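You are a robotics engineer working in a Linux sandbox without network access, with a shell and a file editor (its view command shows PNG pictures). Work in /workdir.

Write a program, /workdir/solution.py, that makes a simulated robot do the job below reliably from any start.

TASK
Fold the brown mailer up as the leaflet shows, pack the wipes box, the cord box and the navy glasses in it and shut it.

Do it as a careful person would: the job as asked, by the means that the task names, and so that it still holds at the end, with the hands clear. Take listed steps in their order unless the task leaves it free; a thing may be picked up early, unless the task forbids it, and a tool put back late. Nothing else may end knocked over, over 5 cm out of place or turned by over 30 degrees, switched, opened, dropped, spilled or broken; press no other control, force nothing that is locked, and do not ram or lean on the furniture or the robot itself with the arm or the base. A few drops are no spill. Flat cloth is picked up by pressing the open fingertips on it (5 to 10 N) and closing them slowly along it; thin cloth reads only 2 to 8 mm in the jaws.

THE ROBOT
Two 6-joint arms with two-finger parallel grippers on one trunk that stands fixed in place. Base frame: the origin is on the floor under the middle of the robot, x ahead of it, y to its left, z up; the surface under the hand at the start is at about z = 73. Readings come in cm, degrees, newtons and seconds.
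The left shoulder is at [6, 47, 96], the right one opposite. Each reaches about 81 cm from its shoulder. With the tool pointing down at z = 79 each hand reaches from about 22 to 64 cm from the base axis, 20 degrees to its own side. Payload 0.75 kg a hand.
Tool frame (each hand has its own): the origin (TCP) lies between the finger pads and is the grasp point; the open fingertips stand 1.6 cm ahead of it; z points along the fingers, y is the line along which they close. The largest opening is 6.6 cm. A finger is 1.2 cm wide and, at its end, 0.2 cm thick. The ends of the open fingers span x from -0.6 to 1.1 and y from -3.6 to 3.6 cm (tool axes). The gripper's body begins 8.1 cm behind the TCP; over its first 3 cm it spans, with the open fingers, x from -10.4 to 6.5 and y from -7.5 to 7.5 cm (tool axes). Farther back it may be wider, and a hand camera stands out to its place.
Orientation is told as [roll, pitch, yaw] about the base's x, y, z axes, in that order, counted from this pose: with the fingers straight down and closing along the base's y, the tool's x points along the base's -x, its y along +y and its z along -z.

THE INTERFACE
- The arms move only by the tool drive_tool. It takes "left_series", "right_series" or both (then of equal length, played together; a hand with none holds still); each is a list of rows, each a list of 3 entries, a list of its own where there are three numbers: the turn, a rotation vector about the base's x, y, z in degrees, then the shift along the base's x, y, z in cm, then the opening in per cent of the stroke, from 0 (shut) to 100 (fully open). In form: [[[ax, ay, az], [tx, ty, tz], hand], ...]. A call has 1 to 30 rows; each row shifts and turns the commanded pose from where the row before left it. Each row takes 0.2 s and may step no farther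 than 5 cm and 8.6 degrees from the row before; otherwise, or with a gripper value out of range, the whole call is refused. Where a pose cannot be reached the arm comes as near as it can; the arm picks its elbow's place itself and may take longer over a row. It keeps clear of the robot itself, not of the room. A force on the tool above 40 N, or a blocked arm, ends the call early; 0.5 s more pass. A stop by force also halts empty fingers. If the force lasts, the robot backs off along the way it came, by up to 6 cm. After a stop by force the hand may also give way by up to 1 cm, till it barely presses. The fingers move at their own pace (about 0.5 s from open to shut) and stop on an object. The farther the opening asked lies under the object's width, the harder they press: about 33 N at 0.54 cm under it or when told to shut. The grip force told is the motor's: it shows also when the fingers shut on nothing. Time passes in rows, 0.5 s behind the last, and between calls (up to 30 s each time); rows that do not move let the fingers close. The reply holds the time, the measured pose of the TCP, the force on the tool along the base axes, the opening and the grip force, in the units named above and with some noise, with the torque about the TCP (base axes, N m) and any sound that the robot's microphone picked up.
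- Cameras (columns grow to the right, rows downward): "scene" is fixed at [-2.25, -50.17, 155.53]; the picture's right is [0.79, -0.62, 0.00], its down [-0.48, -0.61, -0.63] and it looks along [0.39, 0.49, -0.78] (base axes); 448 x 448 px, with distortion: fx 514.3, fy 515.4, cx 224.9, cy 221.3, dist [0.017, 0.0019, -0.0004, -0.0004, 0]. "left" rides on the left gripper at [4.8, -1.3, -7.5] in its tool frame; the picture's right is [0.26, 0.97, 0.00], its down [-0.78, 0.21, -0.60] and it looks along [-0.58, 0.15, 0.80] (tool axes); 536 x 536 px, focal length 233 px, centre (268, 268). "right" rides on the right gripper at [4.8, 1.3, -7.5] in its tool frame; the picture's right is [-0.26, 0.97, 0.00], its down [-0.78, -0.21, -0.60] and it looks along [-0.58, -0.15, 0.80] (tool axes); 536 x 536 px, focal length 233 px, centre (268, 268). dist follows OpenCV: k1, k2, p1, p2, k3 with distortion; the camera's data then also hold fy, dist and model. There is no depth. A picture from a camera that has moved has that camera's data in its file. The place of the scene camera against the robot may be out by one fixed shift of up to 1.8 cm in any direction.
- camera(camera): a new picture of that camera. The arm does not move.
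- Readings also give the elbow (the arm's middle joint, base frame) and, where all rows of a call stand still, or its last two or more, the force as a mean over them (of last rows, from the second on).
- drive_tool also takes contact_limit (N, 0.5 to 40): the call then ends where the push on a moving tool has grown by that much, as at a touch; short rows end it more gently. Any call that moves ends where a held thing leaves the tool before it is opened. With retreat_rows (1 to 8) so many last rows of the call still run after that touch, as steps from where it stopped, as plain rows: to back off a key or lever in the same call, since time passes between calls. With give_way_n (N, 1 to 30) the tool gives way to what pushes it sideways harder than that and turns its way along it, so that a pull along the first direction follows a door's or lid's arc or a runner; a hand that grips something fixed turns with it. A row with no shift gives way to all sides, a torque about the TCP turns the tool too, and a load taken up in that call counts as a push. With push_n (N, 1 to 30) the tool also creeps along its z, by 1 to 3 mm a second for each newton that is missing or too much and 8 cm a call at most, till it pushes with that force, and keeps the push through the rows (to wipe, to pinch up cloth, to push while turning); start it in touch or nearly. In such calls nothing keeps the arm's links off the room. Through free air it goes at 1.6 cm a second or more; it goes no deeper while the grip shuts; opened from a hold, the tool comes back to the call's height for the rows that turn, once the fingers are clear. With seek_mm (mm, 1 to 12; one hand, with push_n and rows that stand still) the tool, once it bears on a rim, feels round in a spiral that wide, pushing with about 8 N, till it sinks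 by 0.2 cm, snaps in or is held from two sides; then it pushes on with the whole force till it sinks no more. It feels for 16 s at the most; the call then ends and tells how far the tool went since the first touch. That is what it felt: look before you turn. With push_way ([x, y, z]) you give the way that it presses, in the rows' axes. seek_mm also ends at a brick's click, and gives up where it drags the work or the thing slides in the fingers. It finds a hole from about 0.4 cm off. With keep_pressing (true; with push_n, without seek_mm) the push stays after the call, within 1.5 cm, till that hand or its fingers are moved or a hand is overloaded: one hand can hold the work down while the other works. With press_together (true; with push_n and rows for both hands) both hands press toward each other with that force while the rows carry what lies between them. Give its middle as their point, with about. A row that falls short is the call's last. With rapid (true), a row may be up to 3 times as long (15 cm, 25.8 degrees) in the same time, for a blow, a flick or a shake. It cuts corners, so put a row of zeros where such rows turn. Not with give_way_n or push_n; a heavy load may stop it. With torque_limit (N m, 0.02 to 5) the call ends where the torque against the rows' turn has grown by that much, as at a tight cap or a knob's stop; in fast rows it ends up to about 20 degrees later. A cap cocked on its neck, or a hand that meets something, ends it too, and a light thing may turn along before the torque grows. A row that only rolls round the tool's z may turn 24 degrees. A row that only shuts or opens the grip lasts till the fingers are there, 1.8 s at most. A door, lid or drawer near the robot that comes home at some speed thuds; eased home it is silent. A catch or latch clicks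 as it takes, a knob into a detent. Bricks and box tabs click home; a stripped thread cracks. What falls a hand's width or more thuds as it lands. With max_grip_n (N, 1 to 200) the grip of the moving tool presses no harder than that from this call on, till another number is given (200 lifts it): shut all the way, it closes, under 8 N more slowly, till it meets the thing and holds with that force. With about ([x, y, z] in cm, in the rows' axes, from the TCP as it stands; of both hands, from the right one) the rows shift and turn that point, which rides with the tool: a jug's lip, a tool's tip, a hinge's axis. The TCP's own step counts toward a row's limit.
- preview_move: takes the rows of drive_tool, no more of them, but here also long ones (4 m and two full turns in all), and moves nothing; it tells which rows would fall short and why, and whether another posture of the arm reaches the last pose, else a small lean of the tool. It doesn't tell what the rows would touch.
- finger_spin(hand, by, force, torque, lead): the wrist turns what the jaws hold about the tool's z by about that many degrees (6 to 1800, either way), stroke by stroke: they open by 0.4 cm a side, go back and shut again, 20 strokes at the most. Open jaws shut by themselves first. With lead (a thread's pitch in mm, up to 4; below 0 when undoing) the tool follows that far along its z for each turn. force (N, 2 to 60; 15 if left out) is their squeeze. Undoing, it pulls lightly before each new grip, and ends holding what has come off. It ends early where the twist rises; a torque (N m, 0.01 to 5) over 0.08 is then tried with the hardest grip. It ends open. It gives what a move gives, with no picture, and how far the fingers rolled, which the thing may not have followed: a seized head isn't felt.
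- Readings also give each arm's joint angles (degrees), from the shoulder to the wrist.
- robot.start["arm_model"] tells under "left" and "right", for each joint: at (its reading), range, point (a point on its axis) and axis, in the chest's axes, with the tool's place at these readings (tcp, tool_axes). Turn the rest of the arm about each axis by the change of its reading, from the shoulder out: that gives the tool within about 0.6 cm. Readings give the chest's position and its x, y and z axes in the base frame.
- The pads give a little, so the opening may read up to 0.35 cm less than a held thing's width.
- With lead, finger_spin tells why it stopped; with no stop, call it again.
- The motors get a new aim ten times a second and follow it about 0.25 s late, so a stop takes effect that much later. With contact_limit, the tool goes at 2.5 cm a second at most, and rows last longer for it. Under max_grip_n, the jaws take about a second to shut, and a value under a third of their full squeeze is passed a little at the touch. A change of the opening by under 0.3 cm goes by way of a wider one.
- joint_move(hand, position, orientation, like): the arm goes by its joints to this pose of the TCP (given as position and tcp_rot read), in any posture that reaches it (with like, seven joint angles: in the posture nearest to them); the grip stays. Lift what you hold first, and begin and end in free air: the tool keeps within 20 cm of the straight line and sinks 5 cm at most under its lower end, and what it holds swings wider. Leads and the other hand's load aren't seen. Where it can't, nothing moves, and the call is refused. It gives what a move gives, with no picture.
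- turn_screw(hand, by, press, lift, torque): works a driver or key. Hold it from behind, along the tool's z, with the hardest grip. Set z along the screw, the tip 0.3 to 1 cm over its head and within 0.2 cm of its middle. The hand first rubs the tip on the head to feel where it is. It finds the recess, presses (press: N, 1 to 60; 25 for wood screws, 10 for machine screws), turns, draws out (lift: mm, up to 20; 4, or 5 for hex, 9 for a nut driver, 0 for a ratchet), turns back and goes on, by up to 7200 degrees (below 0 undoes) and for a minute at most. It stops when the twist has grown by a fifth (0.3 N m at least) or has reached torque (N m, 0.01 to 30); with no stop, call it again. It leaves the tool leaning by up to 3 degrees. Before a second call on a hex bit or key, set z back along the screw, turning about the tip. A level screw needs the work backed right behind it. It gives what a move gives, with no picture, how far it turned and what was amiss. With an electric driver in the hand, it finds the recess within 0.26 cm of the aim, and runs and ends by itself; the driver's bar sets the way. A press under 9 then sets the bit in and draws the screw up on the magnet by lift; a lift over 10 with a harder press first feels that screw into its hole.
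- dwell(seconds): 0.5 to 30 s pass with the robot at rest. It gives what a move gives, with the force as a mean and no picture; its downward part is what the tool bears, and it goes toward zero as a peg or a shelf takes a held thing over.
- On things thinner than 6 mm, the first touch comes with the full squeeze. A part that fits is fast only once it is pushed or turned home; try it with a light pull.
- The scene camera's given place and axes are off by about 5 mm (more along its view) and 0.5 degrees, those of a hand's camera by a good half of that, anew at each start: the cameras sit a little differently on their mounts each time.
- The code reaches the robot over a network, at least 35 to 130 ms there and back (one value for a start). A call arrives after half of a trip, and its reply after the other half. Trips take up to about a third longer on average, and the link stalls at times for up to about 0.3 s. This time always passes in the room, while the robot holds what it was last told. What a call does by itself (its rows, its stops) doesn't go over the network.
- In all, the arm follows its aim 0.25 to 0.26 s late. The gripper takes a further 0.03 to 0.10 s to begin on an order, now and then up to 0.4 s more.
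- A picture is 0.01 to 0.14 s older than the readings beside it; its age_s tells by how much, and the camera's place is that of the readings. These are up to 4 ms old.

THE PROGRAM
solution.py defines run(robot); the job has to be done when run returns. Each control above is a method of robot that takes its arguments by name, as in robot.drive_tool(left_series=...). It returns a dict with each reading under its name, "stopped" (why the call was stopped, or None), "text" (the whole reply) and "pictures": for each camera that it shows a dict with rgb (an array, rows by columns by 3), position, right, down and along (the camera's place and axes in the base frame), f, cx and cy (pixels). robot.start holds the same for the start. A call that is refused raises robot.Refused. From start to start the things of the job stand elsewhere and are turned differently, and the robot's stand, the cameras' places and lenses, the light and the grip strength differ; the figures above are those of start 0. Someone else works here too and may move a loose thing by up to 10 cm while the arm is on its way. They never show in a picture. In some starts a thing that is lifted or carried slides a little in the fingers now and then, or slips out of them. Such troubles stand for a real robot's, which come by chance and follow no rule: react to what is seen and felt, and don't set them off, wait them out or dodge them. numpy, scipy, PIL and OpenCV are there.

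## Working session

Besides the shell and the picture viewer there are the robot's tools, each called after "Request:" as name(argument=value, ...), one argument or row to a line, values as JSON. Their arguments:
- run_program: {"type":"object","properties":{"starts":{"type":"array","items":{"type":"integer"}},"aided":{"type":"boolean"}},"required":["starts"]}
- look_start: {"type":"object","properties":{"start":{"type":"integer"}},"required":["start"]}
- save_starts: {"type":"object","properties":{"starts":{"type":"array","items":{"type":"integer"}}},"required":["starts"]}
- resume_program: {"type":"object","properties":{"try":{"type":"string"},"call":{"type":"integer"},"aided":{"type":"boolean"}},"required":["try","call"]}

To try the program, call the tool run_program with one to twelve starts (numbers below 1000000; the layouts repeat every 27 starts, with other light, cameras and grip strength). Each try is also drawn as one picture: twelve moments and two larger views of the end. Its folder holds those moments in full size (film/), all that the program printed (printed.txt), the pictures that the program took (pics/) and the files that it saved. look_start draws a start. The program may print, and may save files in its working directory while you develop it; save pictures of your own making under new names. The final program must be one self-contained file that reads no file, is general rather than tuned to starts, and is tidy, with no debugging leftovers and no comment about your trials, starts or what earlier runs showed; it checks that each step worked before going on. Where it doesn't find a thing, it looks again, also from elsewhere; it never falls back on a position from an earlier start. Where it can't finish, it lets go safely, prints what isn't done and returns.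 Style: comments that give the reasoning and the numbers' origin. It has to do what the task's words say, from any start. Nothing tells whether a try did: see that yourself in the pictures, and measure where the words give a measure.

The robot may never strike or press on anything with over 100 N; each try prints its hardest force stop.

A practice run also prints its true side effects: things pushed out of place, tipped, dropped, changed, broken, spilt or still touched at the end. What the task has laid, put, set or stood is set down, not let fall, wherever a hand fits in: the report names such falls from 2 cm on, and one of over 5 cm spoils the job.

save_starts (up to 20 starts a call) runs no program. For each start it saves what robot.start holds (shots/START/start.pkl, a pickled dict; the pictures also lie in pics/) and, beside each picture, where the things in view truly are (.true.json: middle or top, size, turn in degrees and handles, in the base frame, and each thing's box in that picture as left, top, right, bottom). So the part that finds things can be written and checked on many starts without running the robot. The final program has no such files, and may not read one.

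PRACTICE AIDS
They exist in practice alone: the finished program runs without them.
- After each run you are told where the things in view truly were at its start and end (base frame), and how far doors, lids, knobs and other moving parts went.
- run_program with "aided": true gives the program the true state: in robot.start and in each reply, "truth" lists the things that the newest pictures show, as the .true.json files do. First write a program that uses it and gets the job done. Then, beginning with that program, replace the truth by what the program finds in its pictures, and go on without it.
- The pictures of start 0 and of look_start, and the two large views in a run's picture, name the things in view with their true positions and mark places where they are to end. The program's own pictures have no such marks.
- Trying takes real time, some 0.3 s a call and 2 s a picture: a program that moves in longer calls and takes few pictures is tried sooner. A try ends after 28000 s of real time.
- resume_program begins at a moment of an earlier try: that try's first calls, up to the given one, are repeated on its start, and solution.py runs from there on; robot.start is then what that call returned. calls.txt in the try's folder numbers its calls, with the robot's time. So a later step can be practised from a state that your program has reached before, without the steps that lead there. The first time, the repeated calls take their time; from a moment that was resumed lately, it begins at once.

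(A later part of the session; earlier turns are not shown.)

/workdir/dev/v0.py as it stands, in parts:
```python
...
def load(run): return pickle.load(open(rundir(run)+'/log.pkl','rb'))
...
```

```bash
cd /workdir; cat dev/wrap.py dev/x5.py dev/v0.py; echo ------; cat dev/e36.py; echo -----; cat dev/e40.py; echo -----; cat dev/e22.py; cat p q d; cat dev/dry.py
```

```text
# ================= dev only =================
import pickle, base64, zlib, traceback
np.set_printoptions(precision=2,suppress=True,linewidth=200)
class Spy:
    def __init__(s,robot,n0=0):
        s.r=robot; s.start=robot.start; s.Refused=robot.Refused; s.n=n0; s.log=[dict(robot.start,kind='start',n=n0)]; s.seen={}; s.note(robot.start); s.rig=None; s.job=None; s.states={}
    def note(s,r):
        s.cur={}
        for q in r.get('truth') or []: s.seen[q['name']]=q; s.cur[q['name']]=q
    def __getattr__(s,name):
        f=getattr(s.r,name)
        def g(**kw):
            r=f(**kw); s.n+=1; d=dict(r,kind=name,n=s.n); s.note(r)
            if s.rig: d['goal']={k:tuple(a.goal) for k,a in s.rig.arms.items()}
            s.log.append(d)
            if name!='camera':
                ex=[l[:170] for l in r['text'].split('\n') if not l.startswith(('left_','right_','chest','time_s')) and 'joints allow' not in l and 'stops so far' not in l]
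                if ex: print('  #',s.n,ex)
            return r
        return g
    def save(s): pickle.dump(s.log,open('log.pkl','wb')); pickle.dump(s.states,open('states.pkl','wb'))
    def tr(s):
        o=''
        q=s.cur.get('brown mailer')
        if q: o+=f" | M{q['centre']} {q['yaw']+90:.0f} t{q['tilt']}"
        for n,q in sorted(s.cur.items()):
            if 'now' in q and 'mailer' in n and abs(q['now'])>0.9: o+=f" {''.join(w[0] for w in n.split()[2:])}={q['now']:.0f}"
        return o
SPY=None; FRAME=[np.zeros(3),np.eye(3)]
def snap():
    j=SPY.job
    if j: SPY.states[SPY.n]=pickle.dumps(({k:a.__dict__ for k,a in j.arms.items()},j.mailer.__dict__ if j.mailer else None,{k:v for k,v in j.__dict__.items() if isinstance(v,(int,float,str,list,set))}))
def restore(j):
    SPY.job=j
    if 'STATE' not in globals(): return False
    A,M,O=pickle.loads(zlib.decompress(base64.b64decode(STATE)))
    for k in A: j.arms[k].__dict__.update(A[k]); j.arms[k].goal=Pose(*j.arms[k].goal)
    if M: j.mailer=Mailer(0,0,0); j.mailer.__dict__.update(M); FRAME[:]=[j.mailer.centre,j.mailer.axes]
    j.__dict__.update(O); return True
Pose.__reduce__=lambda s:(tuple,(list(s),))
def rep(tag,*sides):
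    snap()
    o=f'{SPY.n} {tag}:'; c,M=FRAME
    for k in sides:
        a=SPY.rig.arms[k]; p=a.pose()
        o+=f" {a.name[0]} p{(p.tip-c)@M} e{(p.tip-a.goal.tip)@M} F{(a.force@M).round()} g{a.opening}"
    print(' '.join((o+SPY.tr()).split()))
def run(robot):
    global SPY
    SPY=Spy(robot,globals().get('N0',0))
    try: main(SPY)
    except Trouble as e: rep('ABORT '+str(e),1,-1)
    finally: SPY.save()
def DBG(rig,rows):
    k=next(iter(rows)); a=rig.arms[k]; p0=a.read_tcp.copy(); f0=a.force
    r=rig.robot.drive_tool(**{NAME[k]+'_series':[[[0,0,0],[0,0,0],min(100,a.opening/6.6*100)]]*3})
    print('after stop: moved',vec(*r[a.name+'_position'])-p0,f0,r[a.name+'_wrist_force'],r[NAME[-k]+'_wrist_force'])
def setup5(robot):
    job=Job(robot); rig=robot.rig=job.rig
    L,R=rig.arms[1],rig.arms[-1]
    L.miscount=vec(-.38,.65,-.62,2.07,-.43,-1.45); L.shift=vec(-.55,-.12,.1)
    R.miscount=vec(.68,.66,-.37,-1.47,-.2,1.12); R.shift=vec(.06,.12,.33)
    L.resume();R.resume(); restore(job)
    return job
def cam(*n):
    for c in n: SPY.camera(camera=c)
TN={'front':'front wall','back':'back wall','lid':'lid','tuck':'tuck flap'}
for s_ in SIDES: TN.update({(k,s_):NAME[s_]+' '+v for k,v in{'back ear':'back ear','front ear':'front ear','outer':'outer wall','top':'wall top','inner':'inner wall','wing':'lid wing'}.items()})
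def true_mailer(T,old=None):
    ang=dict(old.angles) if old else {}
    ang.update({k:T['brown mailer '+v]['now'] for k,v in TN.items() if 'brown mailer '+v in T})
    if 'brown mailer' not in T: return old.folded(ang)
    q=T['brown mailer']; yaw=wrap(q['yaw']+90); c=vec(*q['centre'][:2]); ys=[yaw]; cs=[c]
    for k in('front','back',('outer',1),('outer',-1)):
        t=T.get('brown mailer '+TN[k])
        if t:
            o=PANELS[k].out*PANELS[k].at; d=vec(*t['pivot'][:2])-c; cs.append(c+d-(rot_z(yaw)@o)[:2])
            if k[0]=='outer': ys.append(yaw+wrap(atan2(d[1],d[0])-atan2(o[1],o[0])-yaw))
    return Mailer(*np.mean(cs,0),np.mean(ys),ang)
def look(self,*cams):
    T=dict(SPY.cur)
    for c in cams: cam(c); T.update(SPY.cur)
    self.mailer=true_mailer(T,self.mailer); FRAME[:]=[self.mailer.centre,self.mailer.axes]
Job.look=look
def need(job,k,lo):
    job.look('left','right','scene'); snap(); print(SPY.n,'look',show(job.mailer))
    if job.mailer.angles[k]<lo: raise Trouble(f'{k} only {job.mailer.angles[k]}')
def show(m): return f'M{m.centre[:2]} {m.yaw:.1f} '+' '.join(f"{n if isinstance(n,str) else ''.join(w[0] for w in n[0].split())+NAME[n[1]][0].upper()}={a:.0f}" for n,a in m.angles.items() if abs(a)>2)
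def find(self,thing):
    q=SPY.seen[thing.name]; return Place(vec(*q['centre'][:2],73),q['yaw'])
Job.find=find
import sys,glob,pickle
exec(''.join(open(f).read() for f in sorted(glob.glob('/workdir/src/[a-c]_*.py'))))
np.set_printoptions(precision=2,suppress=True,linewidth=200)
from PIL import Image
def rundir(run): return sorted(glob.glob('/workdir/runs/%03d_start%s'%(int(str(run).split('_')[0]),(str(run)+'_*').split('_')[1])))[0]
def load(run): return pickle.load(open(rundir(run)+'/log.pkl','rb'))
def grid(ims,cols):
    ims=list(ims)
    while len(ims)%cols: ims.append(ims[0]*0)
    return np.vstack([np.hstack(ims[i:i+cols]) for i in range(0,len(ims),cols)])
def save(im,n='a'): Image.fromarray(np.ascontiguousarray(im)).save(f'/workdir/out/{n}.png')
_s=open('/workdir/dev/x5.py').read()
exec(_s[_s.index('TN={'):_s.index('def look(')]); exec(_s[_s.index('def show('):_s.index('def find(')])
LOC={}
def DEV(l): LOC.update(l)
def views_of(L,arms=None):
    arms=arms or {k:Arm(k,L[0]) for k in SIDES}; V=[]
    for r in L:
        if r['kind'] not in('camera','cam'):
            for a in arms.values(): a.read(r)
        else:
            for k in SIDES:
                if NAME[k] in r['pictures']: V.append(View(arms[k],r['pictures'][NAME[k]],arms[-k])); V[-1].n=r['n']
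    return arms,V
def fake_arm(k,pose):
    a=Arm.__new__(Arm); a.side=k; a.name=NAME[k]; a.miscount=np.zeros(6); a.askew=np.zeros(6); a.opening=pose.gap; a.joints=a.joints_for(pose); a.goal=pose; return a
def fake_view(k,pose,other):
    a=fake_arm(k,pose); p,A=mount(k); t,R=chain(k,a.joints)[:2]; A=R@A
    return View(a,dict(f=233.1,cx=268,cy=268,right=A[:,0],down=A[:,1],along=A[:,2],position=t+R@p,rgb=np.zeros((536,536,3),np.uint8)),fake_arm(-k,other))
def calibrated(run):
    L=load(run); S=pickle.load(open(rundir(run)+'/states.pkl','rb')); A,M,_=pickle.loads(S[min(S)])
    arms={k:Arm(k,L[0]) for k in SIDES}
    for k in SIDES:
        for n in('miscount','askew','grey'): setattr(arms[k],n,A[k][n])
    m=Mailer(0,0,0); m.__dict__.update(M); T={}
    for r in L[:40]: T.update({q['name']:q for q in r.get('truth') or []})
    t=true_mailer(T); R=rot_z(m.yaw-t.yaw)
    TP={th:Place(R@(vec(*T[th.name]['centre'][:2],73)-t.centre)+m.centre,T[th.name]['yaw']+m.yaw-t.yaw) for th in THINGS}
    return views_of(L,arms)[1],m,TP
S66=['66_%d'%s for s in (0,3,4,6,9,10,11,13,17,20,24,26)]
------
def main(robot):
    self=job=setup5(robot); job.look()
    job.crease_tuck(); job.fold_wing(1); job.unclip(1); job.pinch(1,job.on_tuck(1)); job.let_go(-1); job.pinch(-1,job.on_wing(-1,0)); job.fold_wing(-1)
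    job.let_go(1); job.lower_lid(-1); job.unclip(-1)
    job.look('left','right','scene'); rep(show(job.mailer))
    if min(job.mailer.angles['wing',k] for k in SIDES)<84: return
    if job.mailer.angles['lid']>12: job.enter_tuck(); job.look('left','right','scene'); rep(show(job.mailer))
-----
SURVEY = ((34, 12, 20, 0, 80, 0), (28, 17, 12, -90, 90, -45), (41, 13, 18, -60, 60, 0), (37, 13, 18, -30, 65, 170),
          (40, 24, 13, -120, 30, 0), (34, 24, 11, -90, 45, -135), (41, 13, 14, -120, 30, 180), (35, 25, 16, -65, 45, 140))
def DEV(l): print('cal',len(l['traces']),len(l['agreeing']),np.array([np.median(abs(x)) for x in l['misses'](l['unknown'])]))
def main(robot):
    job=Job(robot); robot.rig=job.rig; robot.job=job; O=Mailer(0,0,0); V=[]
    shot=lambda k:View(job.arms[k],robot.camera(camera=NAME[k])['pictures'][NAME[k]],job.arms[-k])
    for c in SURVEY:
        job.go({k:O.pose(k,c[:3],aim(*c[3:]),STROKE) for k in SIDES},pace=4,free=True,rest=1); V+=[shot(k) for k in SIDES]
    import time; t=time.time(); job.mailer=m=calibrate(V); print(time.time()-t,m and show(m),show(true_mailer(SPY.seen)))
    for a in job.arms.values(): print(a.miscount,a.askew,a.grey)
    rep('cal')
    for c in ((36,27,17,0,80,0),):
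        job.go({k:O.pose(k,c[:3],aim(*c[3:]),STROKE) for k in SIDES},pace=4,free=True); V+=[shot(k) for k in SIDES]
    for th in THINGS:
        g=job.grips(th,job.find(th))
        if not g: print('no grip',th.name); continue
        for k,p,_ in g[:2 if th is GLASSES else 1]:
            job.go({k:[raised(backed(p,8),3),backed(p,8)]},pace=4,free=True); shot(k)
-----
def main(robot):
    self=job=setup5(robot); job.look('scene'); side=1; mailer=job.mailer
    def hook(angle, force=0.0, clear=0.0):
        radius, depth = (WALL, 1.2) if angle < 105 else (5.2, 0)
        edge = mailer.folded({"front": angle}).point("front", -HALF_DEPTH - radius, 5.5, 0)
        return mailer.pose(side, edge - clear * X, rot_y(-4 - 0.15 * min(angle,135)) @ aim(-90, 75, 180), STROKE,
                           force * unit((np.interp(angle,(135,165),(1,0.2)), 0, np.interp(angle, (20, 90, 135), (0.4, 0, -1.5)))),
                           (-CORNER, STROKE / 2 + 0.1, -depth))
    self.rig.place({side:[raised(hook(62,clear=0.8),3),hook(62,clear=0.8)]})
    for a,f in((148,12),(154,16),(160,20),(166,25)):
        self.go({side: [hook(80, 2), hook(95, 3), hook(115, 4), hook(135, 5), hook(a, f)]}, pace=0.8, rest=2); rep(f'{a}',side)
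        self.go({side: [hook(135), hook(110), hook(85), hook(62, clear=0.8)]}, pace=1.5, free=True); rep('off')
    job.look('scene','left')
#!/bin/bash
cat $(ls -d runs/* | sort | tail -${2:-1} | sed 's/$/\/printed.txt/') | head -${1:-200} | cut -c1-${3:-210}
#!/bin/bash
./p ${1:-60} | sed -E 's/ (lbe|lfe|rbe|rfe|liw|riw|low|row|lwt|rwt|beL|feL|oL|tL|iL|beR|feR|oR|tR|iR)=[0-9]+//g' | cut -c1-240
#!/bin/bash
# dry run, only the tight places
python3 dev/dry.py "$1" | python3 -c "
import sys,re
last=None
for l in sys.stdin:
    if l.startswith('--') or 'Error' in l or 'File' in l: print(l.strip()); continue
    bad=[m[0] for m in re.finditer(r'[\w+-]+/[a-z ]+=(-?[\d.]+)',l) if float(m[1])<(${2:-0.5} if not m[0].startswith('fin') else -0.2)]+re.findall(r'. q\[[^]]*\]!!',l)+[m[0] for m in re.finditer(r'hands ([\d.]+) \S+',l) if float(m[1])<2]
    if bad and bad!=last: print(l.split(':')[0],*bad)
    last=bad
"
# dry run of an experiment with a perfect robot; prints clearances.  python3 dev/dry.py "code"
exec(open('/workdir/dev/chk.py').read())
exec(open('/workdir/src/d_job.py').read())
class FakeRig:
    def __init__(s):
        s.arms={}
        for k in SIDES:
            a=s.arms[k]=Arm.__new__(Arm); a.side=k; a.name=NAME[k]; a.miscount=np.zeros(6); a.shift=np.zeros(3); a.force=np.zeros(3); a.opening=0
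            a.pose=lambda a=a:a.goal
        s.heard=''
    def move(s,paths,**k):
        paths={k:[p] if isinstance(p,Pose) else p for k,p in paths.items()}
        for i in range(max(map(len,paths.values()))):
            for k,p in paths.items(): s.arms[k].goal=p[min(i,len(p)-1)]
            k=next(iter(paths)); chk(str((s.arms[k].goal.tip-job.mailer.centre).round(1)),job.mailer,{k:a.goal for k,a in s.arms.items()})
        return True
    place=move
def rep(t,*a): print('--',t)
job=Job.__new__(Job); job.rig=FakeRig(); job.arms=job.rig.arms; job.look=lambda *a,**k:None
EARS=lambda a:{(k,s):a for k in('back ear','front ear') for s in SIDES}
SIDEW=lambda a:{(k,s):a for k in('outer','top','inner') for s in SIDES}
def start(m):
    job.mailer=m
    for k in SIDES: job.arms[k].goal=job.rest_pose(k)
exec(sys.argv[1])
```

```bash
cd /workdir; ls runs | tail -20
```

```text
058_start5
059_start5
060_start5
061_start5
062_start5
063_start5
064_start5
065_start5
066_start0
066_start10
066_start11
066_start13
066_start17
066_start20
066_start24
066_start26
066_start3
066_start4
066_start6
066_start9
```

View /workdir/start0/pics/000_scene.png

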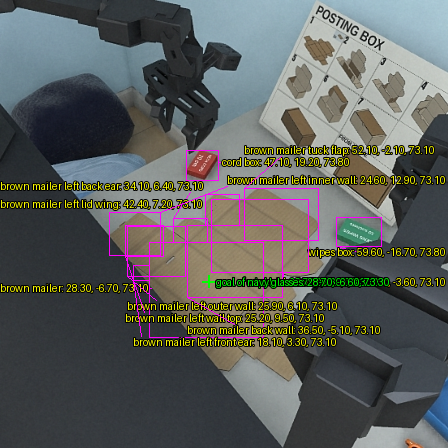

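```bash
cd /workdir; ls runs/065_start5 runs/066_start0; cat dev/chk.py; python3 - <<'P'
import json,glob,pickle
import numpy as np
for s in range(27):
    T={}
    for f in glob.glob(f'shots/{s}/pics/*.true.json'):
        d=json.load(open(f))
        for q in (d if isinstance(d,list) else d.get('things',d)):
            T[q['name']]=q
    o=f'{s:2d} '
    for n,q in T.items():
        if n.startswith('brown mailer ') : continue
        c=q.get('centre') or q.get('top')
        o+=f"{n[:9]}({c[0]:.0f},{c[1]:.0f},{q.get('yaw',0)+(90 if 'mailer' in n else 0):.0f}) "
    print(o)
P
```

```text
runs/065_start5:
calls.txt
film
film.png
log.pkl
pics
printed.txt
solution.py
states.pkl

runs/066_start0:
calls.txt
film
film.png
log.pkl
pics
printed.txt
solution.py
states.pkl
import sys,glob,itertools
exec(''.join(open(f).read() for f in sorted(glob.glob('/workdir/src/[ab]_*.py'))))
from scipy.spatial import ConvexHull, cKDTree
np.set_printoptions(precision=1,suppress=True,linewidth=200)
def bx(x,y,z): return np.array(list(itertools.product(x,y,z)),float)
def parts(side,gap):
    o=gap/2; P={}
    for s in(1,-1):
        P['fin%+d'%s]=np.vstack([bx((-.55,.55),(s*o,s*(o+.2)),(1.6,)),bx((-1.7,1.6),(s*(o+.3),s*(o+2.1)),(-2.4,)),bx((-2.6,2.7),(s*(o+.6),s*(o+2.85)),(-5,)),bx((-2.8,2.7),(s*(o+.7),s*(o+2.85)),(-7.7,))])
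    P['rail']=bx((-3,3),(-7.5,7.5),(-7.9,-12))
    P['block']=bx((-10.8,-5.5),(-2.1,2.1),(-9,-14.5)); P['stalk']=bx((-6,-3),(-1.5,1.5),(-11,-14))
    y=-1.3*side; P['cam']=bx((3,6.6),(y-.9,y+.9),(-7.1,-9.5)); P['wrist']=bx((-3.2,3),(-3,3),(-12,-22))
    return P
_c={}
def hull(V):
    Hh=ConvexHull(V); pts=[]
    for s in Hh.simplices:
        a,b,c=V[s]; n=int(max(np.linalg.norm(a-b),np.linalg.norm(a-c),np.linalg.norm(b-c))/.5)+1
        pts+=[a+(b-a)*i/n+(c-a)*j/n for i in range(n+1) for j in range(n+1-i)]
    pts=np.array(pts); _,i=np.unique(np.round(pts/.3),axis=0,return_index=True)
    return np.vstack([V,pts[i]])
def cloud(side,pose):
    k=(side,round(pose.gap*2)/2)
    if k not in _c:
        P=parts(*k); c=[hull(v) for v in P.values()]
        _c[k]=np.vstack(c)-Z*TIP,np.concatenate([[n]*len(x) for n,x in zip(P,c)])
    pts,lab=_c[k]; lab=np.where(pts[:,2]>-1.5,'tip',lab); pts=pts@pose.axes.T+pose.tip
    q=solve_joints(side,pose.tip-pose.axes[:,2]*TIP,pose.axes)
    t,_,o,a=chain(side,q); e,w=o[2],o[3]; n1=a[1]; n2=np.cross(a[3],n1)
    fa=np.array([e+(w-e)*t+3.2*(n1*np.cos(k)+n2*np.sin(k)) for t in np.linspace(0,1.05,22) for k in np.arange(0,6.28,.52)])
    return np.vstack([pts,fa]),np.r_[lab,['fore']*len(fa)],q
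def pdist(pts,m):
    out={}
    for n,(A_,o) in m.frames().items():
        l=(pts-o)@A_; O=PANELS[n].outline; E=np.roll(O,-1,0)-O; N=np.c_[E[:,1],-E[:,0]]/np.linalg.norm(E,axis=1)[:,None]
        d=((l[:,None,:2]-O)*N).sum(2).max(1); z=abs(l[:,2]-.15)-.15
        out[n]=np.where(z<.2,np.where(d<0,np.where(z<0,d,z),np.hypot(d,np.maximum(z,0))),np.hypot(np.maximum(d,0),z))
    return out
def chk(tag,m,poses,lim=1.2):
    C={s:cloud(s,p) for s,p in poses.items()}; o=f'{tag}:'
    for s,(pts,lab,q) in C.items():
        o+=f' [{NAME[s][0]} q{q.round().astype(int)}'+('!!' if ((q<JOINT_LOW+2)|(q>JOINT_HIGH-2)).any() or q[4]<14 else '')
        D=pdist(pts,m); D['table']=pts[:,2]-73
        d=np.c_[pts[:,0]-17.6,np.maximum(pts[:,2]-83.3,77.3-pts[:,2])]; D['slab']=np.linalg.norm(np.maximum(d,0),axis=1)+np.minimum(d.max(1),0)
        for n,d in D.items():
            for l in set(lab[d<lim])-{'tip'}: o+=f" {l}/{n if isinstance(n,str) else n[0]}={d[lab==l].min():.1f}" if not(l.startswith('fin') and d[lab==l].min()>.1) else ''
        o+=']'
    if len(C)==2:
        d,i=cKDTree(C[1][0]).query(C[-1][0]); j=d.argmin(); o+=f' hands {d[j]:.1f} {C[1][1][i[j]]}/{C[-1][1][j]}'
    print(' '.join(o.split()))
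def clear(m,s,pose,skip=()):
    pts,lab,q=cloud(s,pose); k=~np.isin(lab,['tip','fin+1','fin-1']); pts=pts[k][::3]
    D=pdist(pts,m); d=np.c_[pts[:,0]-17.6,np.maximum(pts[:,2]-83.3,77.3-pts[:,2])]
    return min(min(v.min() for n,v in D.items() if n not in skip),(pts[:,2]-73).min(),(np.linalg.norm(np.maximum(d,0),axis=1)+np.minimum(d.max(1),0)).min()),q
def search(ways,hds,dips,rolls,side=1,top=8,skip=(),other=None):
    res=[]; tree=cKDTree(cloud(-side,other)[0]) if other else None
    for o in itertools.product(hds,dips,rolls):
        worst=9; qs=[]
        for m,f in ways:
            p=f(aim(*o)); c,q=clear(m,side,p,skip); qs.append(q.round().astype(int))
            if tree: c=min(c,tree.query(cloud(side,p)[0][::5])[0].min())
            worst=min(worst,c,(q[4]-10)/5,((q-JOINT_LOW).min())/4,((JOINT_HIGH-q).min())/4)
            if worst<-.5: break
        if np.ptp(np.array(qs)[:,5])>150: worst=-1
        res.append((round(worst,1),o,qs[0],qs[-1]))
    for r in sorted(res,key=lambda r:-r[0])[:top]: print(*r)
 0 brown mai(28,-7,11) wipes box(60,-17,110) cord box(47,19,-152) navy glas(35,-34,35) navy glas(34,-34,0) navy glas(35,-33,0) 
 1 brown mai(32,7,-27) wipes box(56,-20,22) cord box(54,30,8) navy glas(35,-21,-18) navy glas(35,-20,0) navy glas(36,-20,0) 
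 2 brown mai(30,4,9) wipes box(48,-18,-102) cord box(51,30,-49) navy glas(32,-28,28) 
 3 brown mai(28,-13,33) wipes box(52,-40,-166) navy glas(35,-41,-25) navy glas(34,-40,0) navy glas(35,-40,0) 
 4 brown mai(37,-13,39) wipes box(61,-26,96) cord box(61,24,-169) navy glas(37,-36,5) navy glas(37,-35,0) navy glas(38,-35,0) 
 5 brown mai(34,1,3) wipes box(57,-20,136) cord box(58,21,0) navy glas(34,-27,-11) navy glas(34,-26,0) navy glas(34,-26,0) orange su(40,-45,-87) 
 6 brown mai(33,8,-21) wipes box(53,-19,24) cord box(55,23,107) navy glas(29,-20,15) navy glas(28,-19,0) navy glas(29,-19,0) 
 7 brown mai(37,1,4) wipes box(56,-18,157) cord box(48,26,55) navy glas(29,-31,6) navy glas(28,-30,0) navy glas(29,-30,0) 
 8 brown mai(30,-3,17) wipes box(55,-20,40) cord box(47,28,165) navy glas(40,-30,19) navy glas(39,-29,0) 
 9 brown mai(34,12,3) wipes box(63,-22,90) cord box(46,36,-56) navy glas(47,-15,19) strap tin(31,-46,-90) 
10 brown mai(37,8,13) wipes box(51,-13,-22) cord box(57,25,-134) navy glas(36,-25,-1) navy glas(36,-24,0) navy glas(37,-24,0) 
11 brown mai(33,-5,-6) wipes box(51,-30,26) cord box(65,11,89) navy glas(34,-35,31) navy glas(34,-34,0) navy glas(34,-34,0) sun stick(31,-52,-94) 
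12 brown mai(35,1,24) wipes box(52,-29,-30) cord box(54,26,99) navy glas(32,-33,4) navy glas(31,-32,0) navy glas(32,-32,0) 
13 brown mai(31,-3,-27) wipes box(66,-27,-81) cord box(54,21,-30) navy glas(44,-34,-17) navy glas(44,-33,0) navy glas(45,-33,0) 
14 brown mai(32,2,2) wipes box(54,-19,-115) cord box(46,24,151) navy glas(42,-29,-3) navy glas(41,-28,0) navy glas(42,-28,0) 
15 brown mai(30,-1,19) wipes box(47,-26,-153) cord box(59,27,-87) navy glas(30,-26,-26) navy glas(30,-26,0) navy glas(31,-26,0) 
16 brown mai(31,5,-8) wipes box(52,-21,-75) cord box(50,31,-130) navy glas(30,-27,-22) navy glas(30,-26,0) 
17 brown mai(23,2,8) wipes box(44,-27,149) cord box(49,18,-164) navy glas(28,-29,24) navy glas(27,-28,0) 
18 brown mai(31,-5,25) wipes box(57,-35,-42) cord box(59,22,28) navy glas(40,-38,-15) 
19 brown mai(36,0,31) wipes box(62,-21,-98) cord box(54,32,-155) navy glas(40,-29,27) navy glas(39,-28,0) 
20 brown mai(33,4,31) wipes box(56,-20,2) cord box(47,31,-144) navy glas(31,-23,32) navy glas(30,-22,0) navy glas(31,-22,0) 
21 brown mai(27,-1,-17) wipes box(54,-26,-55) cord box(54,27,122) navy glas(31,-33,30) navy glas(30,-33,0) navy glas(31,-32,0) 
22 brown mai(32,3,2) wipes box(45,-19,71) cord box(54,28,144) navy glas(38,-29,-8) navy glas(37,-28,0) navy glas(38,-28,0) 
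23 brown mai(36,4,26) wipes box(56,-26,91) cord box(59,29,92) navy glas(30,-23,-26) navy glas(29,-22,0) navy glas(30,-22,0) 
24 brown mai(25,7,0) wipes box(51,-16,146) cord box(42,28,-29) navy glas(38,-18,19) navy glas(37,-18,0) navy glas(38,-17,0) 
25 brown mai(26,4,-24) wipes box(47,-28,171) cord box(53,22,-31) navy glas(31,-30,1) 
26 brown mai(33,-9,-5) wipes box(58,-27,-100) cord box(52,14,41) navy glas(42,-35,26) navy glas(41,-34,0) navy glas(42,-34,0) blue tray(50,-55,-90) orange su(35,-55,-87) 
```

```bash
cd /workdir; for r in 041 045 046 050 051 052 053; do echo "== $r"; f=$(ls runs/${r}_*/solution.py); sed -n '/^def main/,/^N0/p' $f | grep -v STATE | cut -c1-220 | head -14; done; cut -c1-200 runs/053_start5/printed.txt | tail -32; cat /tmp/seq.py | head -30
```

```text
== 041
def main(robot):
    self=job=setup5(robot); job.look(); side=1
    self.go({side:[raised(self.arms[side].goal,4)]},free=True)
    job.crease_back(); job.look('scene'); rep('look')
    job.press_back(); job.look('scene','left','right'); rep('look')
N0=62
== 045
def main(robot):
    self=job=setup5(robot); job.look(); side=1; L=self.arms[side]
    job.prise(side,('inner',1),(-2.3,22.95),-Y,rot_x(-10)@aim(0,84),52,8)
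    job.look('scene','left'); rep(show(job.mailer))
    if job.mailer.angles['inner',1]<5: return
    job.raise_side(side); job.look('right'); rep(show(job.mailer))
    job.roll_side(side)
    self.go({side:[self.on_roll(side,(90,88,55),(-1,-10),0)]},pace=0.3,rest=2); rep('pressed',side)
    job.look('right')
    for g in(1.5,0.7):
        self.go({side:[L.goal._replace(gap=g)]},rest=2); rep(f'gap {g}',side)
    for l in(6,0,-4):
        self.go({side:[self.on_roll(side,(90,90,90),(-1,-10),0,lean=l)._replace(gap=0.7)]},pace=0.3,rest=2); rep(f'lean {l}',side)
    job.look('left','right'); rep('look')
== 046
def main(robot):
    self=job=setup5(robot); job.look(); side=1; L=self.arms[side]
    C=lambda u,z,dip,gap,f=0:self.mailer.pose(side,(u,EAR_CREASE,z),aim(0,dip,180),gap,-f*Z)
    self.go({side:[C(-1.5,5.5,70,4.5),C(3.3,5,55,4.5),C(3.3,3.2,55,4.0)]},pace=0.7); rep('down',side)
    self.go({side:[C(3.3,3.2,55,0.85)]},rest=3); rep('pinched',side)
    for z in(2.7,2.2,1.7,1.2,0.8):
        self.go({side:[C(3.3,z,55,0.88,4)]},pace=0.3,rest=2); rep(f'{z}',side)
        if L.force[2]>22: break
    job.look('left','right'); rep('look')
    self.go({side:[C(3.3,3.2,55,2.5)]},pace=0.5,rest=2); rep(f'open',side)
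N0=169
== 050
def main(robot):
    self=job=setup5(robot); job.look(); side=-1; crease=('inner',1); inward=-Y; arm=self.arms[side]
    def st(tag):
        T=SPY.cur; a=[T.get('brown mailer right '+n,{}).get('now',np.nan) for n in('outer wall','wall top','inner wall')]
        m=job.mailer.folded(dict(zip((('outer',-1),('top',-1),('inner',-1)),a))); e=m.point(('inner',-1),-2.3,-22.95,0)
        p=arm.pose(); t=(p.tip+p.axes@vec(CORNER,-arm.opening/2,0)-m.centre)@m.axes
        print(tag,np.array(a),'edge',e[1:],'tip',t[1:],'F',(arm.force@m.axes).round(),arm.opening)
    for lean,force,zs in((10,8,0),(20,6,0),(3,8,0),(20,11,0)):
        axes=rot_x(-lean)@aim(0,84)
        def at(point, push=(0, 0, 0), lift=0.0):
            fold, half = (Mailer(0, 0, 0, {crease: lift * share}) for share in (1, 0.5))
            return self.mailer.pose(side, fold.point(crease, *point), half.frames()[crease][0] @ axes, STROKE,
                                    fold.frames()[crease][0] @ push, (CORNER, STROKE / 2, 0))
        print('--',lean,force)
== 051
def main(robot):
    self=job=setup5(robot); job.look(); side=-1
    self.go({-1:raised(self.arms[-1].goal,8)},free=True)
    self.travel({-1:self.rest_pose(-1)},leave=0,approach=0,within=2)
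    job.hold_base(1); job.look('scene','left')
    job.prise(side,('inner',1),(-2.3,22.95),-Y,rot_x(-10)@aim(0,84),52,8)
    job.look('scene','right'); rep(show(job.mailer))
    if job.mailer.angles['inner',side]<5: return
    job.raise_side(side); job.look('left','scene'); rep(show(job.mailer))
    job.roll_side(side); job.lock_side(side)
    job.look('left')
    self.go({1:raised(self.arms[1].goal,8)},free=True)
    self.travel({s:self.rest_pose(s) for s in SIDES},leave=0,approach=0,within=2)
    job.look('left','right','scene'); rep(show(job.mailer))
== 052
def main(robot):
    self=job=setup5(robot); job.look(); side=-1
    job.roll_side(side); job.look('left'); job.press_top(side)
    job.look('left')
    self.go({1:raised(self.arms[1].goal,8)},free=True)
    self.travel({s:self.rest_pose(s) for s in SIDES},leave=0,approach=0,within=2)
    job.look('left','right','scene'); rep(show(job.mailer))
N0=243
== 053
def main(robot):
    self=job=setup5(robot); job.look(); side=-1
    job.roll_side(side); job.look('left'); job.press_top(side)
    job.look('left')
    self.go({1:raised(self.arms[1].goal,8)},free=True)
    self.travel({s:self.rest_pose(s) for s in SIDES},leave=0,approach=0,within=2)
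    job.look('left','right','scene'); rep(show(job.mailer))
N0=243
247 50: r p[ -1.36 -10.08 7.39] e[0.17 0.11 0.13] F[-2. -3. 1.] g3.88 | M[36.0, 1.3, 73.1] 4 t0 bw=87 fw=88 lbe=89 lfe=89 liw=102 low=90 lwt=78 rfe=89 riw=15 row=84 rwt=56
248 5.5: r p[-1.11 -8.92 5.3 ] e[-0.13 0.18 -0.06] F[-2. -2. 3.] g3.9 | M[36.1, 1.3, 73.1] 4 t0 bw=87 lbe=89 lfe=89 liw=102 low=90 lwt=78 rbe=90 rfe=90 riw=24 row=90 rwt=96
249 1.3: r p[ 0.17 -8.31 1.53] e[0.09 0.59 0.23] F[-1. 0. 2.] g3.58 | M[36.1, 1.3, 73.1] 4 t0 bw=87 lbe=89 lfe=89 liw=102 low=90 lwt=78 rbe=89 rfe=89 riw=56 row=89 rwt=98
250 pinched: r p[ 0.17 -9.54 1.72] e[ 0.22 -0.06 -0.08] F[ 3. 11. -5.] g0.88 | M[36.0, 1.2, 73.1] 4 t0 bw=87 lbe=89 lfe=89 liw=102 low=90 lwt=78 rbe=90 rfe=90 riw=110 row=90 rwt=70
  # 251 ['heard: click']
251 slid: r p[ 0.1 -9.54 0.37] e[-0.15 -0.06 -0.23] F[-5. -4. 15.] g0.9 | M[36.0, 1.2, 73.1] 4 t0 bw=87 lbe=89 lfe=89 liw=102 low=90 lwt=78 rbe=90 rfe=90 riw=98 row=90 rwt=82
253 open: r p[ 0.06 -9.43 0.81] e[-0.11 0.07 -0.09] F[ 1. 2. -2.] g3.4 | M[36.0, 1.2, 73.1] 4 t0 bw=87 lbe=89 lfe=89 liw=102 low=90 lwt=78 rbe=89 rfe=89 riw=97 row=90 rwt=82
259 top: r p[-1.33 -9.29 6.64] e[-0.03 0.06 -0.16] F[-3. -1. 14.] g0.0 | M[36.0, 1.2, 73.1] 4 t0 bw=87 lbe=89 lfe=89 liw=102 low=90 lwt=78 rbe=90 rfe=90 riw=88 row=90 rwt=91
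260 off: r p[-1.73 -9.34 8.28] e[0. 0. 0.] F[ 1. 2. -0.] g0.0 | M[36.0, 1.2, 73.1] 4 t0 bw=87 fw=88 lbe=89 lfe=89 liw=102 low=90 lwt=78 rfe=89 riw=88 row=90 rwt=91
267 M[35.6 1.9] 4.8 front=88 back=87 lid=-16 beL=89 feL=89 oL=90 tL=78 iL=102 beR=77 feR=89 oR=90 tR=91 iR=88: | M[35.6, 1.9, 73.1] 5 t0 lbe=89 lfe=89 liw=102 llw=-1 low=90 lwt=78 row=90 rwt=91
def M(x,**a):
    A={}
    for k,v in a.items(): A.update(EARS(v) if k=='ears' else SIDEW(v) if k=='sides' else {(n,s):w for s in SIDES for n,w in zip(('outer','top','inner'),v)} if k=='strip' else {('wing',s):v for s in SIDES} if k=='wings' else {k:v})
    start(Mailer(x,Y0,0,A))
LO={}
def mv(paths,**k):
    for k,p in paths.items():
        for q in ([p] if isinstance(p,Pose) else p):
            a=job.arms[k]; a.goal=q; j=a.joints_for(q); t=np.r_[j-JOINT_LOW,JOINT_HIGH-j,j[2]-14,j[4]-14]
            if t.min()<LO.get(TAG,(3,))[0]: LO[TAG]=(round(t.min()),NAME[k][0]+'123456123456ew'[t.argmin()])
    return True
job.rig.move=job.rig.place=mv; rep=lambda *a:0
for Y0 in (-7,-4,0,4,7):
    LO={}
    for TAG,c in dict(lift="M(32);job.lift_lid()",rback="M(32,back=8);job.raise_back()",tip="M(38,back=35);job.tip_blank()",front="M(38,back=35,front=15);job.raise_front()",cback="M(38,back=35);job.crease_back()",pback="M(38,back=64);job.press_back()",
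      ears="M(38,back=90,front=90);job.fold_ears(1);job.fold_ears(-1)",walls="M(38,back=75,front=75);[job.right_wall(k,e) for k in SIDES for e in SIDES]",
      prise="M(38);[(job.prise(k,('inner',1),(-2.3,22.95),-Y,rot_x(-10)@aim(0,84),52,8),job.raise_side(k)) for k in SIDES]",roll="M(38,strip=(45,35,15));[(job.roll_side(k),job.press_top(k)) for k in SIDES]",
      tuck="M(37,back=90,lid=-12);job.crease_tuck();job.fold_wing(1); job.unclip(1); job.pinch(1,job.on_tuck(1)); job.let_go(-1); job.pinch(-1,job.on_wing(-1,0)); job.fold_wing(-1);job.let_go(1); job.lower_lid(-1); job.unclip(-1)",shut="M(37,back=90,lid=22,tuck=55);job.enter_tuck()").items(): exec(c)
    print(Y0,LO)
```

```bash
cd /workdir; for r in 042 043 044 049; do echo "== $r"; f=$(ls runs/${r}_*/solution.py); sed -n '/^def main/,/^N0/p' $f | grep -v STATE | cut -c1-200 | head -9; done; for r in 041 042 043 044; do echo $r; cut -c1-190 runs/${r}_start5/printed.txt | sed -E 's/ (liw|riw|low|row|lwt|rwt)=-?[0-9]+//g' | head -24; done
```

```text
== 042
def main(robot):
    self=job=setup5(robot); job.look()
    self.travel({s:self.rest_pose(s) for s in SIDES},approach=0,within=2); job.look('left','right')
    job.fold_ears(-1); job.fold_ears(1)
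    self.travel({1:self.rest_pose(1)},approach=0,within=2); job.look('left','right','scene'); rep(show(job.mailer))
N0=85
== 043
def main(robot):
    self=job=setup5(robot); job.look()
    self.travel({s:self.rest_pose(s) for s in SIDES},approach=0,within=2); job.look('left','right')
    job.mailer.angles['back ear',-1]=-28; job.fold_ears(-1); job.fold_ears(1)
    self.travel({1:self.rest_pose(1)},approach=0,within=2); job.look('left','right','scene'); rep(show(job.mailer))
N0=85
== 044
def main(robot):
    self=job=setup5(robot); job.look(); side=1
    job.fold_ear(1,-1); job.look('left')
    job.right_wall(1,-1); job.right_wall(1,1)
    self.travel({1:self.rest_pose(1)},approach=0,within=2); job.look('left','right','scene'); rep(show(job.mailer))
    job.prise([side],('inner',1),(-2.3,22.95),-Y,rot_x(-10)@aim(0,84),(CORNER,3.3,0),52,8)
    job.look('right')
    job.raise_side(side); job.look('right'); rep(show(job.mailer))
N0=119
== 049
def main(robot):
    self=job=setup5(robot); job.look(); side=-1
    self.go({-1:raised(self.arms[-1].goal,8)},free=True)
    self.travel({-1:self.rest_pose(-1)},leave=0,approach=0,within=2)
    job.hold_base(1); job.look('scene','left')
    job.prise(side,('inner',1),(-2.3,22.95),-Y,rot_x(-10)@aim(0,84),52,8)
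    job.look('scene','right'); rep(show(job.mailer))
    if job.mailer.angles['inner',side]<5: return
    job.raise_side(side); job.look('left','scene'); rep(show(job.mailer))
041
73 140: l p[-9.56 6.27 9.77] e[ 0.07 -0.2 0.19] F[ 1. -1. 2.] g0.0 r p[ 0.5 -17.02 0.96] e[0.49 0.29 0.27] F[-1. -1. 27.] g6.6 | M[37.8, 0.8, 73.2] 1 t0 fw=92 lfe=-39 l=26 rbe=-1 tf=1
74 off: | M[37.8, 0.8, 73.2] 1 t0 bw=64 fw=92 l=16 rbe=-1 tf=1
75 look: | M[37.8, 0.8, 73.2] 1 t0 fw=92 l=16 rbe=-1 tf=1
78 160: l p[0.8 5.69 3.19] e[0.64 0.19 0.8 ] F[ 7. 3. 33.] g0.0 | M[37.5, 0.8, 73.1] 2 t0 bw=143 fw=91 lbe=-11 l=9 rbe=-11
80 lid: l p[0.39 5.77 2.72] e[0.22 0.27 0.33] F[ 6. 0. 25.] g0.0 r p[-4.94 -6.67 12.26] e[ 0.07 -0.35 -0.62] F[-2. -3. -4.] g0.0 | M[37.3, 0.9, 73.1] 1 t0 bw=151 fw=80 lbe=-37 lfe=-39 l=-45 
81 lid off: l p[0.16 5.76 2.34] e[-0.01 0.26 -0.05] F[ 6. 1. 21.] g0.0 | M[37.3, 0.9, 73.1] 1 t0 bw=156 fw=80 lbe=-55 lfe=-39 l=-18
82 off: l p[7.92 7.71 5.33] e[0. 0. 0.] F[-2. 2. 1.] g0.0 | M[36.9, 1.1, 73.1] 5 t0 bw=89 lbe=-28 llw=2 l=-16
85 look: | M[36.9, 1.1, 73.1] 5 t0 bw=89 lbe=-28 llw=2 l=-16 rfe=-38
042
101 90: r p[ 0.13 -8.63 2.17] e[-1.57 1.4 -0.25] F[ 2. 1. -2.] g0.0 | M[36.9, 1.1, 73.1] 5 t0 bw=84 fw=80 lbe=-28 lfe=-38 rbe=-28 rfe=-38
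102 160: r p[ 2.99 -5.92 2.36] e[-0.66 0.93 -0.02] F[-2. -1. 1.] g0.0 | M[36.9, 1.1, 73.1] 5 t0 bw=84 fw=80 lbe=-28 lfe=-38 l=-16 rbe=-28 rfe=-38
103 ABORT an arm was stopped on its way: l p[0.15 3.36 0.19] e[-0.1 0.12 -0.21] F[-2. -1. 20.] g0.0 r p[ 1.92 -10.81 2.21] e[-0.97 0.96 -0.19] F[-2. -1. 1.] g0.0 | M[36.9, 1.1, 73.1] 5 t0 bw
043
99 90: r p[ 1.57 -9.95 2.38] e[-0.13 0.08 -0.04] F[ 3. 0. -2.] g0.0 | M[36.9, 1.1, 73.1] 5 t0 bw=89 fw=80 lbe=-28 lfe=-38 rbe=90 rfe=-38
100 160: r p[ 3.91 -6.8 2.6 ] e[0.26 0.05 0.22] F[-3. -2. 1.] g0.0 | M[36.9, 1.1, 73.1] 5 t0 bw=77 fw=80 lbe=-28 lfe=-38 l=-16 rbe=153 rfe=-38
101 off: | M[36.9, 1.1, 73.1] 5 t0 bw=77 fw=80 lbe=-28 lfe=-38 rbe=77 rfe=-38
105 90: r p[-2.02 -9.84 2.93] e[0.05 0.19 0.02] F[-2. -2. -0.] g0.0 | M[36.9, 1.1, 73.1] 5 t0 bw=77 fw=85 lbe=-28 lfe=-38 rbe=77
106 160: r p[-3.63 -7.06 2.53] e[ 0.37 -0.21 -0.05] F[ 4. -1. 2.] g0.0 | M[36.9, 1.1, 73.1] 5 t0 bw=77 fw=80 lbe=-28 lfe=-38 l=-16 rbe=77
107 off: | M[36.9, 1.1, 73.1] 5 t0 bw=77 fw=80 lbe=-28 lfe=-38 l=-16 rbe=77
117 90: l p[ 2.17 10.05 3.1 ] e[-0.07 0.02 0.01] F[ 2. -1. -2.] g0.0 | M[36.9, 1.0, 73.1] 5 t0 bw=84 fw=80 lbe=88 lfe=-38 llw=1 l=-16 rbe=77
118 160: l p[4.39 6.95 2.68] e[0.24 0.1 0.03] F[-3. 2. 2.] g0.0 | M[36.9, 1.0, 73.1] 5 t0 bw=69 fw=80 lbe=154 lfe=-38 llw=1 l=-16 rbe=77
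119 off: | M[36.9, 1.0, 73.1] 5 t0 bw=70 fw=80 lbe=78 lfe=-38 llw=1 rbe=77
  # 122 ["left hand out of reach, approached as far as the arm can: row 17 (row 17: the arm would meet the robot's body; short by 2.0 cm and 0.0 degrees)"]
122 ABORT an arm was stopped on its way: l p[-11.29 16.68 7.21] e[0. 0. 0.] F[-1. 2. 1.] g0.0 r p[ 0.19 -3.12 0.34] e[-0.04 0.02 -0.06] F[ 2. 1. 25.] g0.0 | M[36.9, 1.0, 73.1] 5 t0 bw=70 fw=
044
121 90: l p[-2.02 9.97 2.91] e[ 0.08 -0.06 -0.02] F[-2. 3. 1.] g0.0 | M[36.9, 1.0, 73.1] 5 t0 bw=70 fw=89 lbe=78 lfe=92 rbe=77 rfe=84
122 160: l p[-4.23 6.74 2.48] e[-0.21 -0.11 -0.1 ] F[1. 1. 1.] g0.0 | M[36.9, 1.0, 73.1] 5 t0 bw=70 fw=74 lbe=78 lfe=166 rbe=77 rfe=84
123 off: | M[36.9, 1.0, 73.1] 5 t0 bw=70 fw=74 lbe=78 lfe=84 rbe=77 rfe=84
127 pushed: l p[-6.05 8.24 2.71] e[-0.24 0.04 -0.36] F[-5. 1. -3.] g0.0 | M[36.9, 1.0, 73.1] 5 t0 bw=70 fw=93 lbe=78 lfe=84 rbe=77 rfe=84
128 off: | M[36.9, 1.0, 73.1] 5 t0 bw=70 fw=92 lbe=78 lfe=84 rbe=77 rfe=84
130 pushed: l p[5.86 8.5 2.56] e[ 0.04 0.3 -0.5 ] F[ 4. -1. -3.] g0.0 | M[36.9, 1.0, 73.1] 5 t0 bw=93 fw=92 lbe=78 lfe=84 llw=1 l=-16 rbe=77 rfe=84
131 off: | M[36.9, 1.0, 73.1] 4 t0 bw=81 fw=92 lbe=78 lfe=84 llw=3 l=-16 rbe=77 rfe=84
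136 M[36.88 1. ] 4.0 front=92 back=80 lid=-16 beL=78 feL=84 beR=77 feR=84: | M[36.9, 1.0, 73.1] 4 t0 bw=80 fw=92 lbe=78 lfe=84 llw=1 l=-16 rbe=77 rfe=84
138 touch: l p[-1.92 20.53 0.55] e[-0.17 0.12 -0.18] F[ 2. -0. 12.] g6.55 | M[36.9, 1.0, 73.1] 4 t0 bw=80 fw=92 lbe=78 lfe=84 l=-16 rbe=77 rfe=84
139 up: l p[-2.2 16.46 3.88] e[-0.45 -1.12 -0.1 ] F[-1. 2. 1.] g6.58 | M[36.9, 1.0, 73.1] 5 t0 bw=80 fw=92 lbe=78 lfe=84 llw=1 rbe=77 rfe=84
140 off: | M[36.9, 1.0, 73.1] 5 t0 bw=80 fw=92 lbe=78 lfe=84 l=-16 rbe=77 rfe=84
147 65: l p[-0.9 5.24 7.6 ] e[-0.4 0.32 -0.99] F[-1. 3. 0.] g6.58 | M[36.9, 1.0, 73.1] 4 t0 bw=80 fw=92 lbe=78 lfe=84 llw=1 l=-16 rbe=77 rfe=84
148 off: l p[-0.45 19.2 9.37] e[0. 0. 0.] F[ 2. -0. -1.] g6.58 | M[36.9, 1.0, 73.1] 4 t0 bw=80 fw=92 lbe=78 llw=1 l=-16 rbe=77 rfe=84
149 M[36.86 1. ] 4.3 front=92 back=80 lid=-16 beL=78 feL=84 beR=77 feR=84: | M[36.9, 1.0, 73.1] 4 t0 bw=80 fw=92 lbe=78 llw=1 l=-16 rbe=77 rfe=84
```

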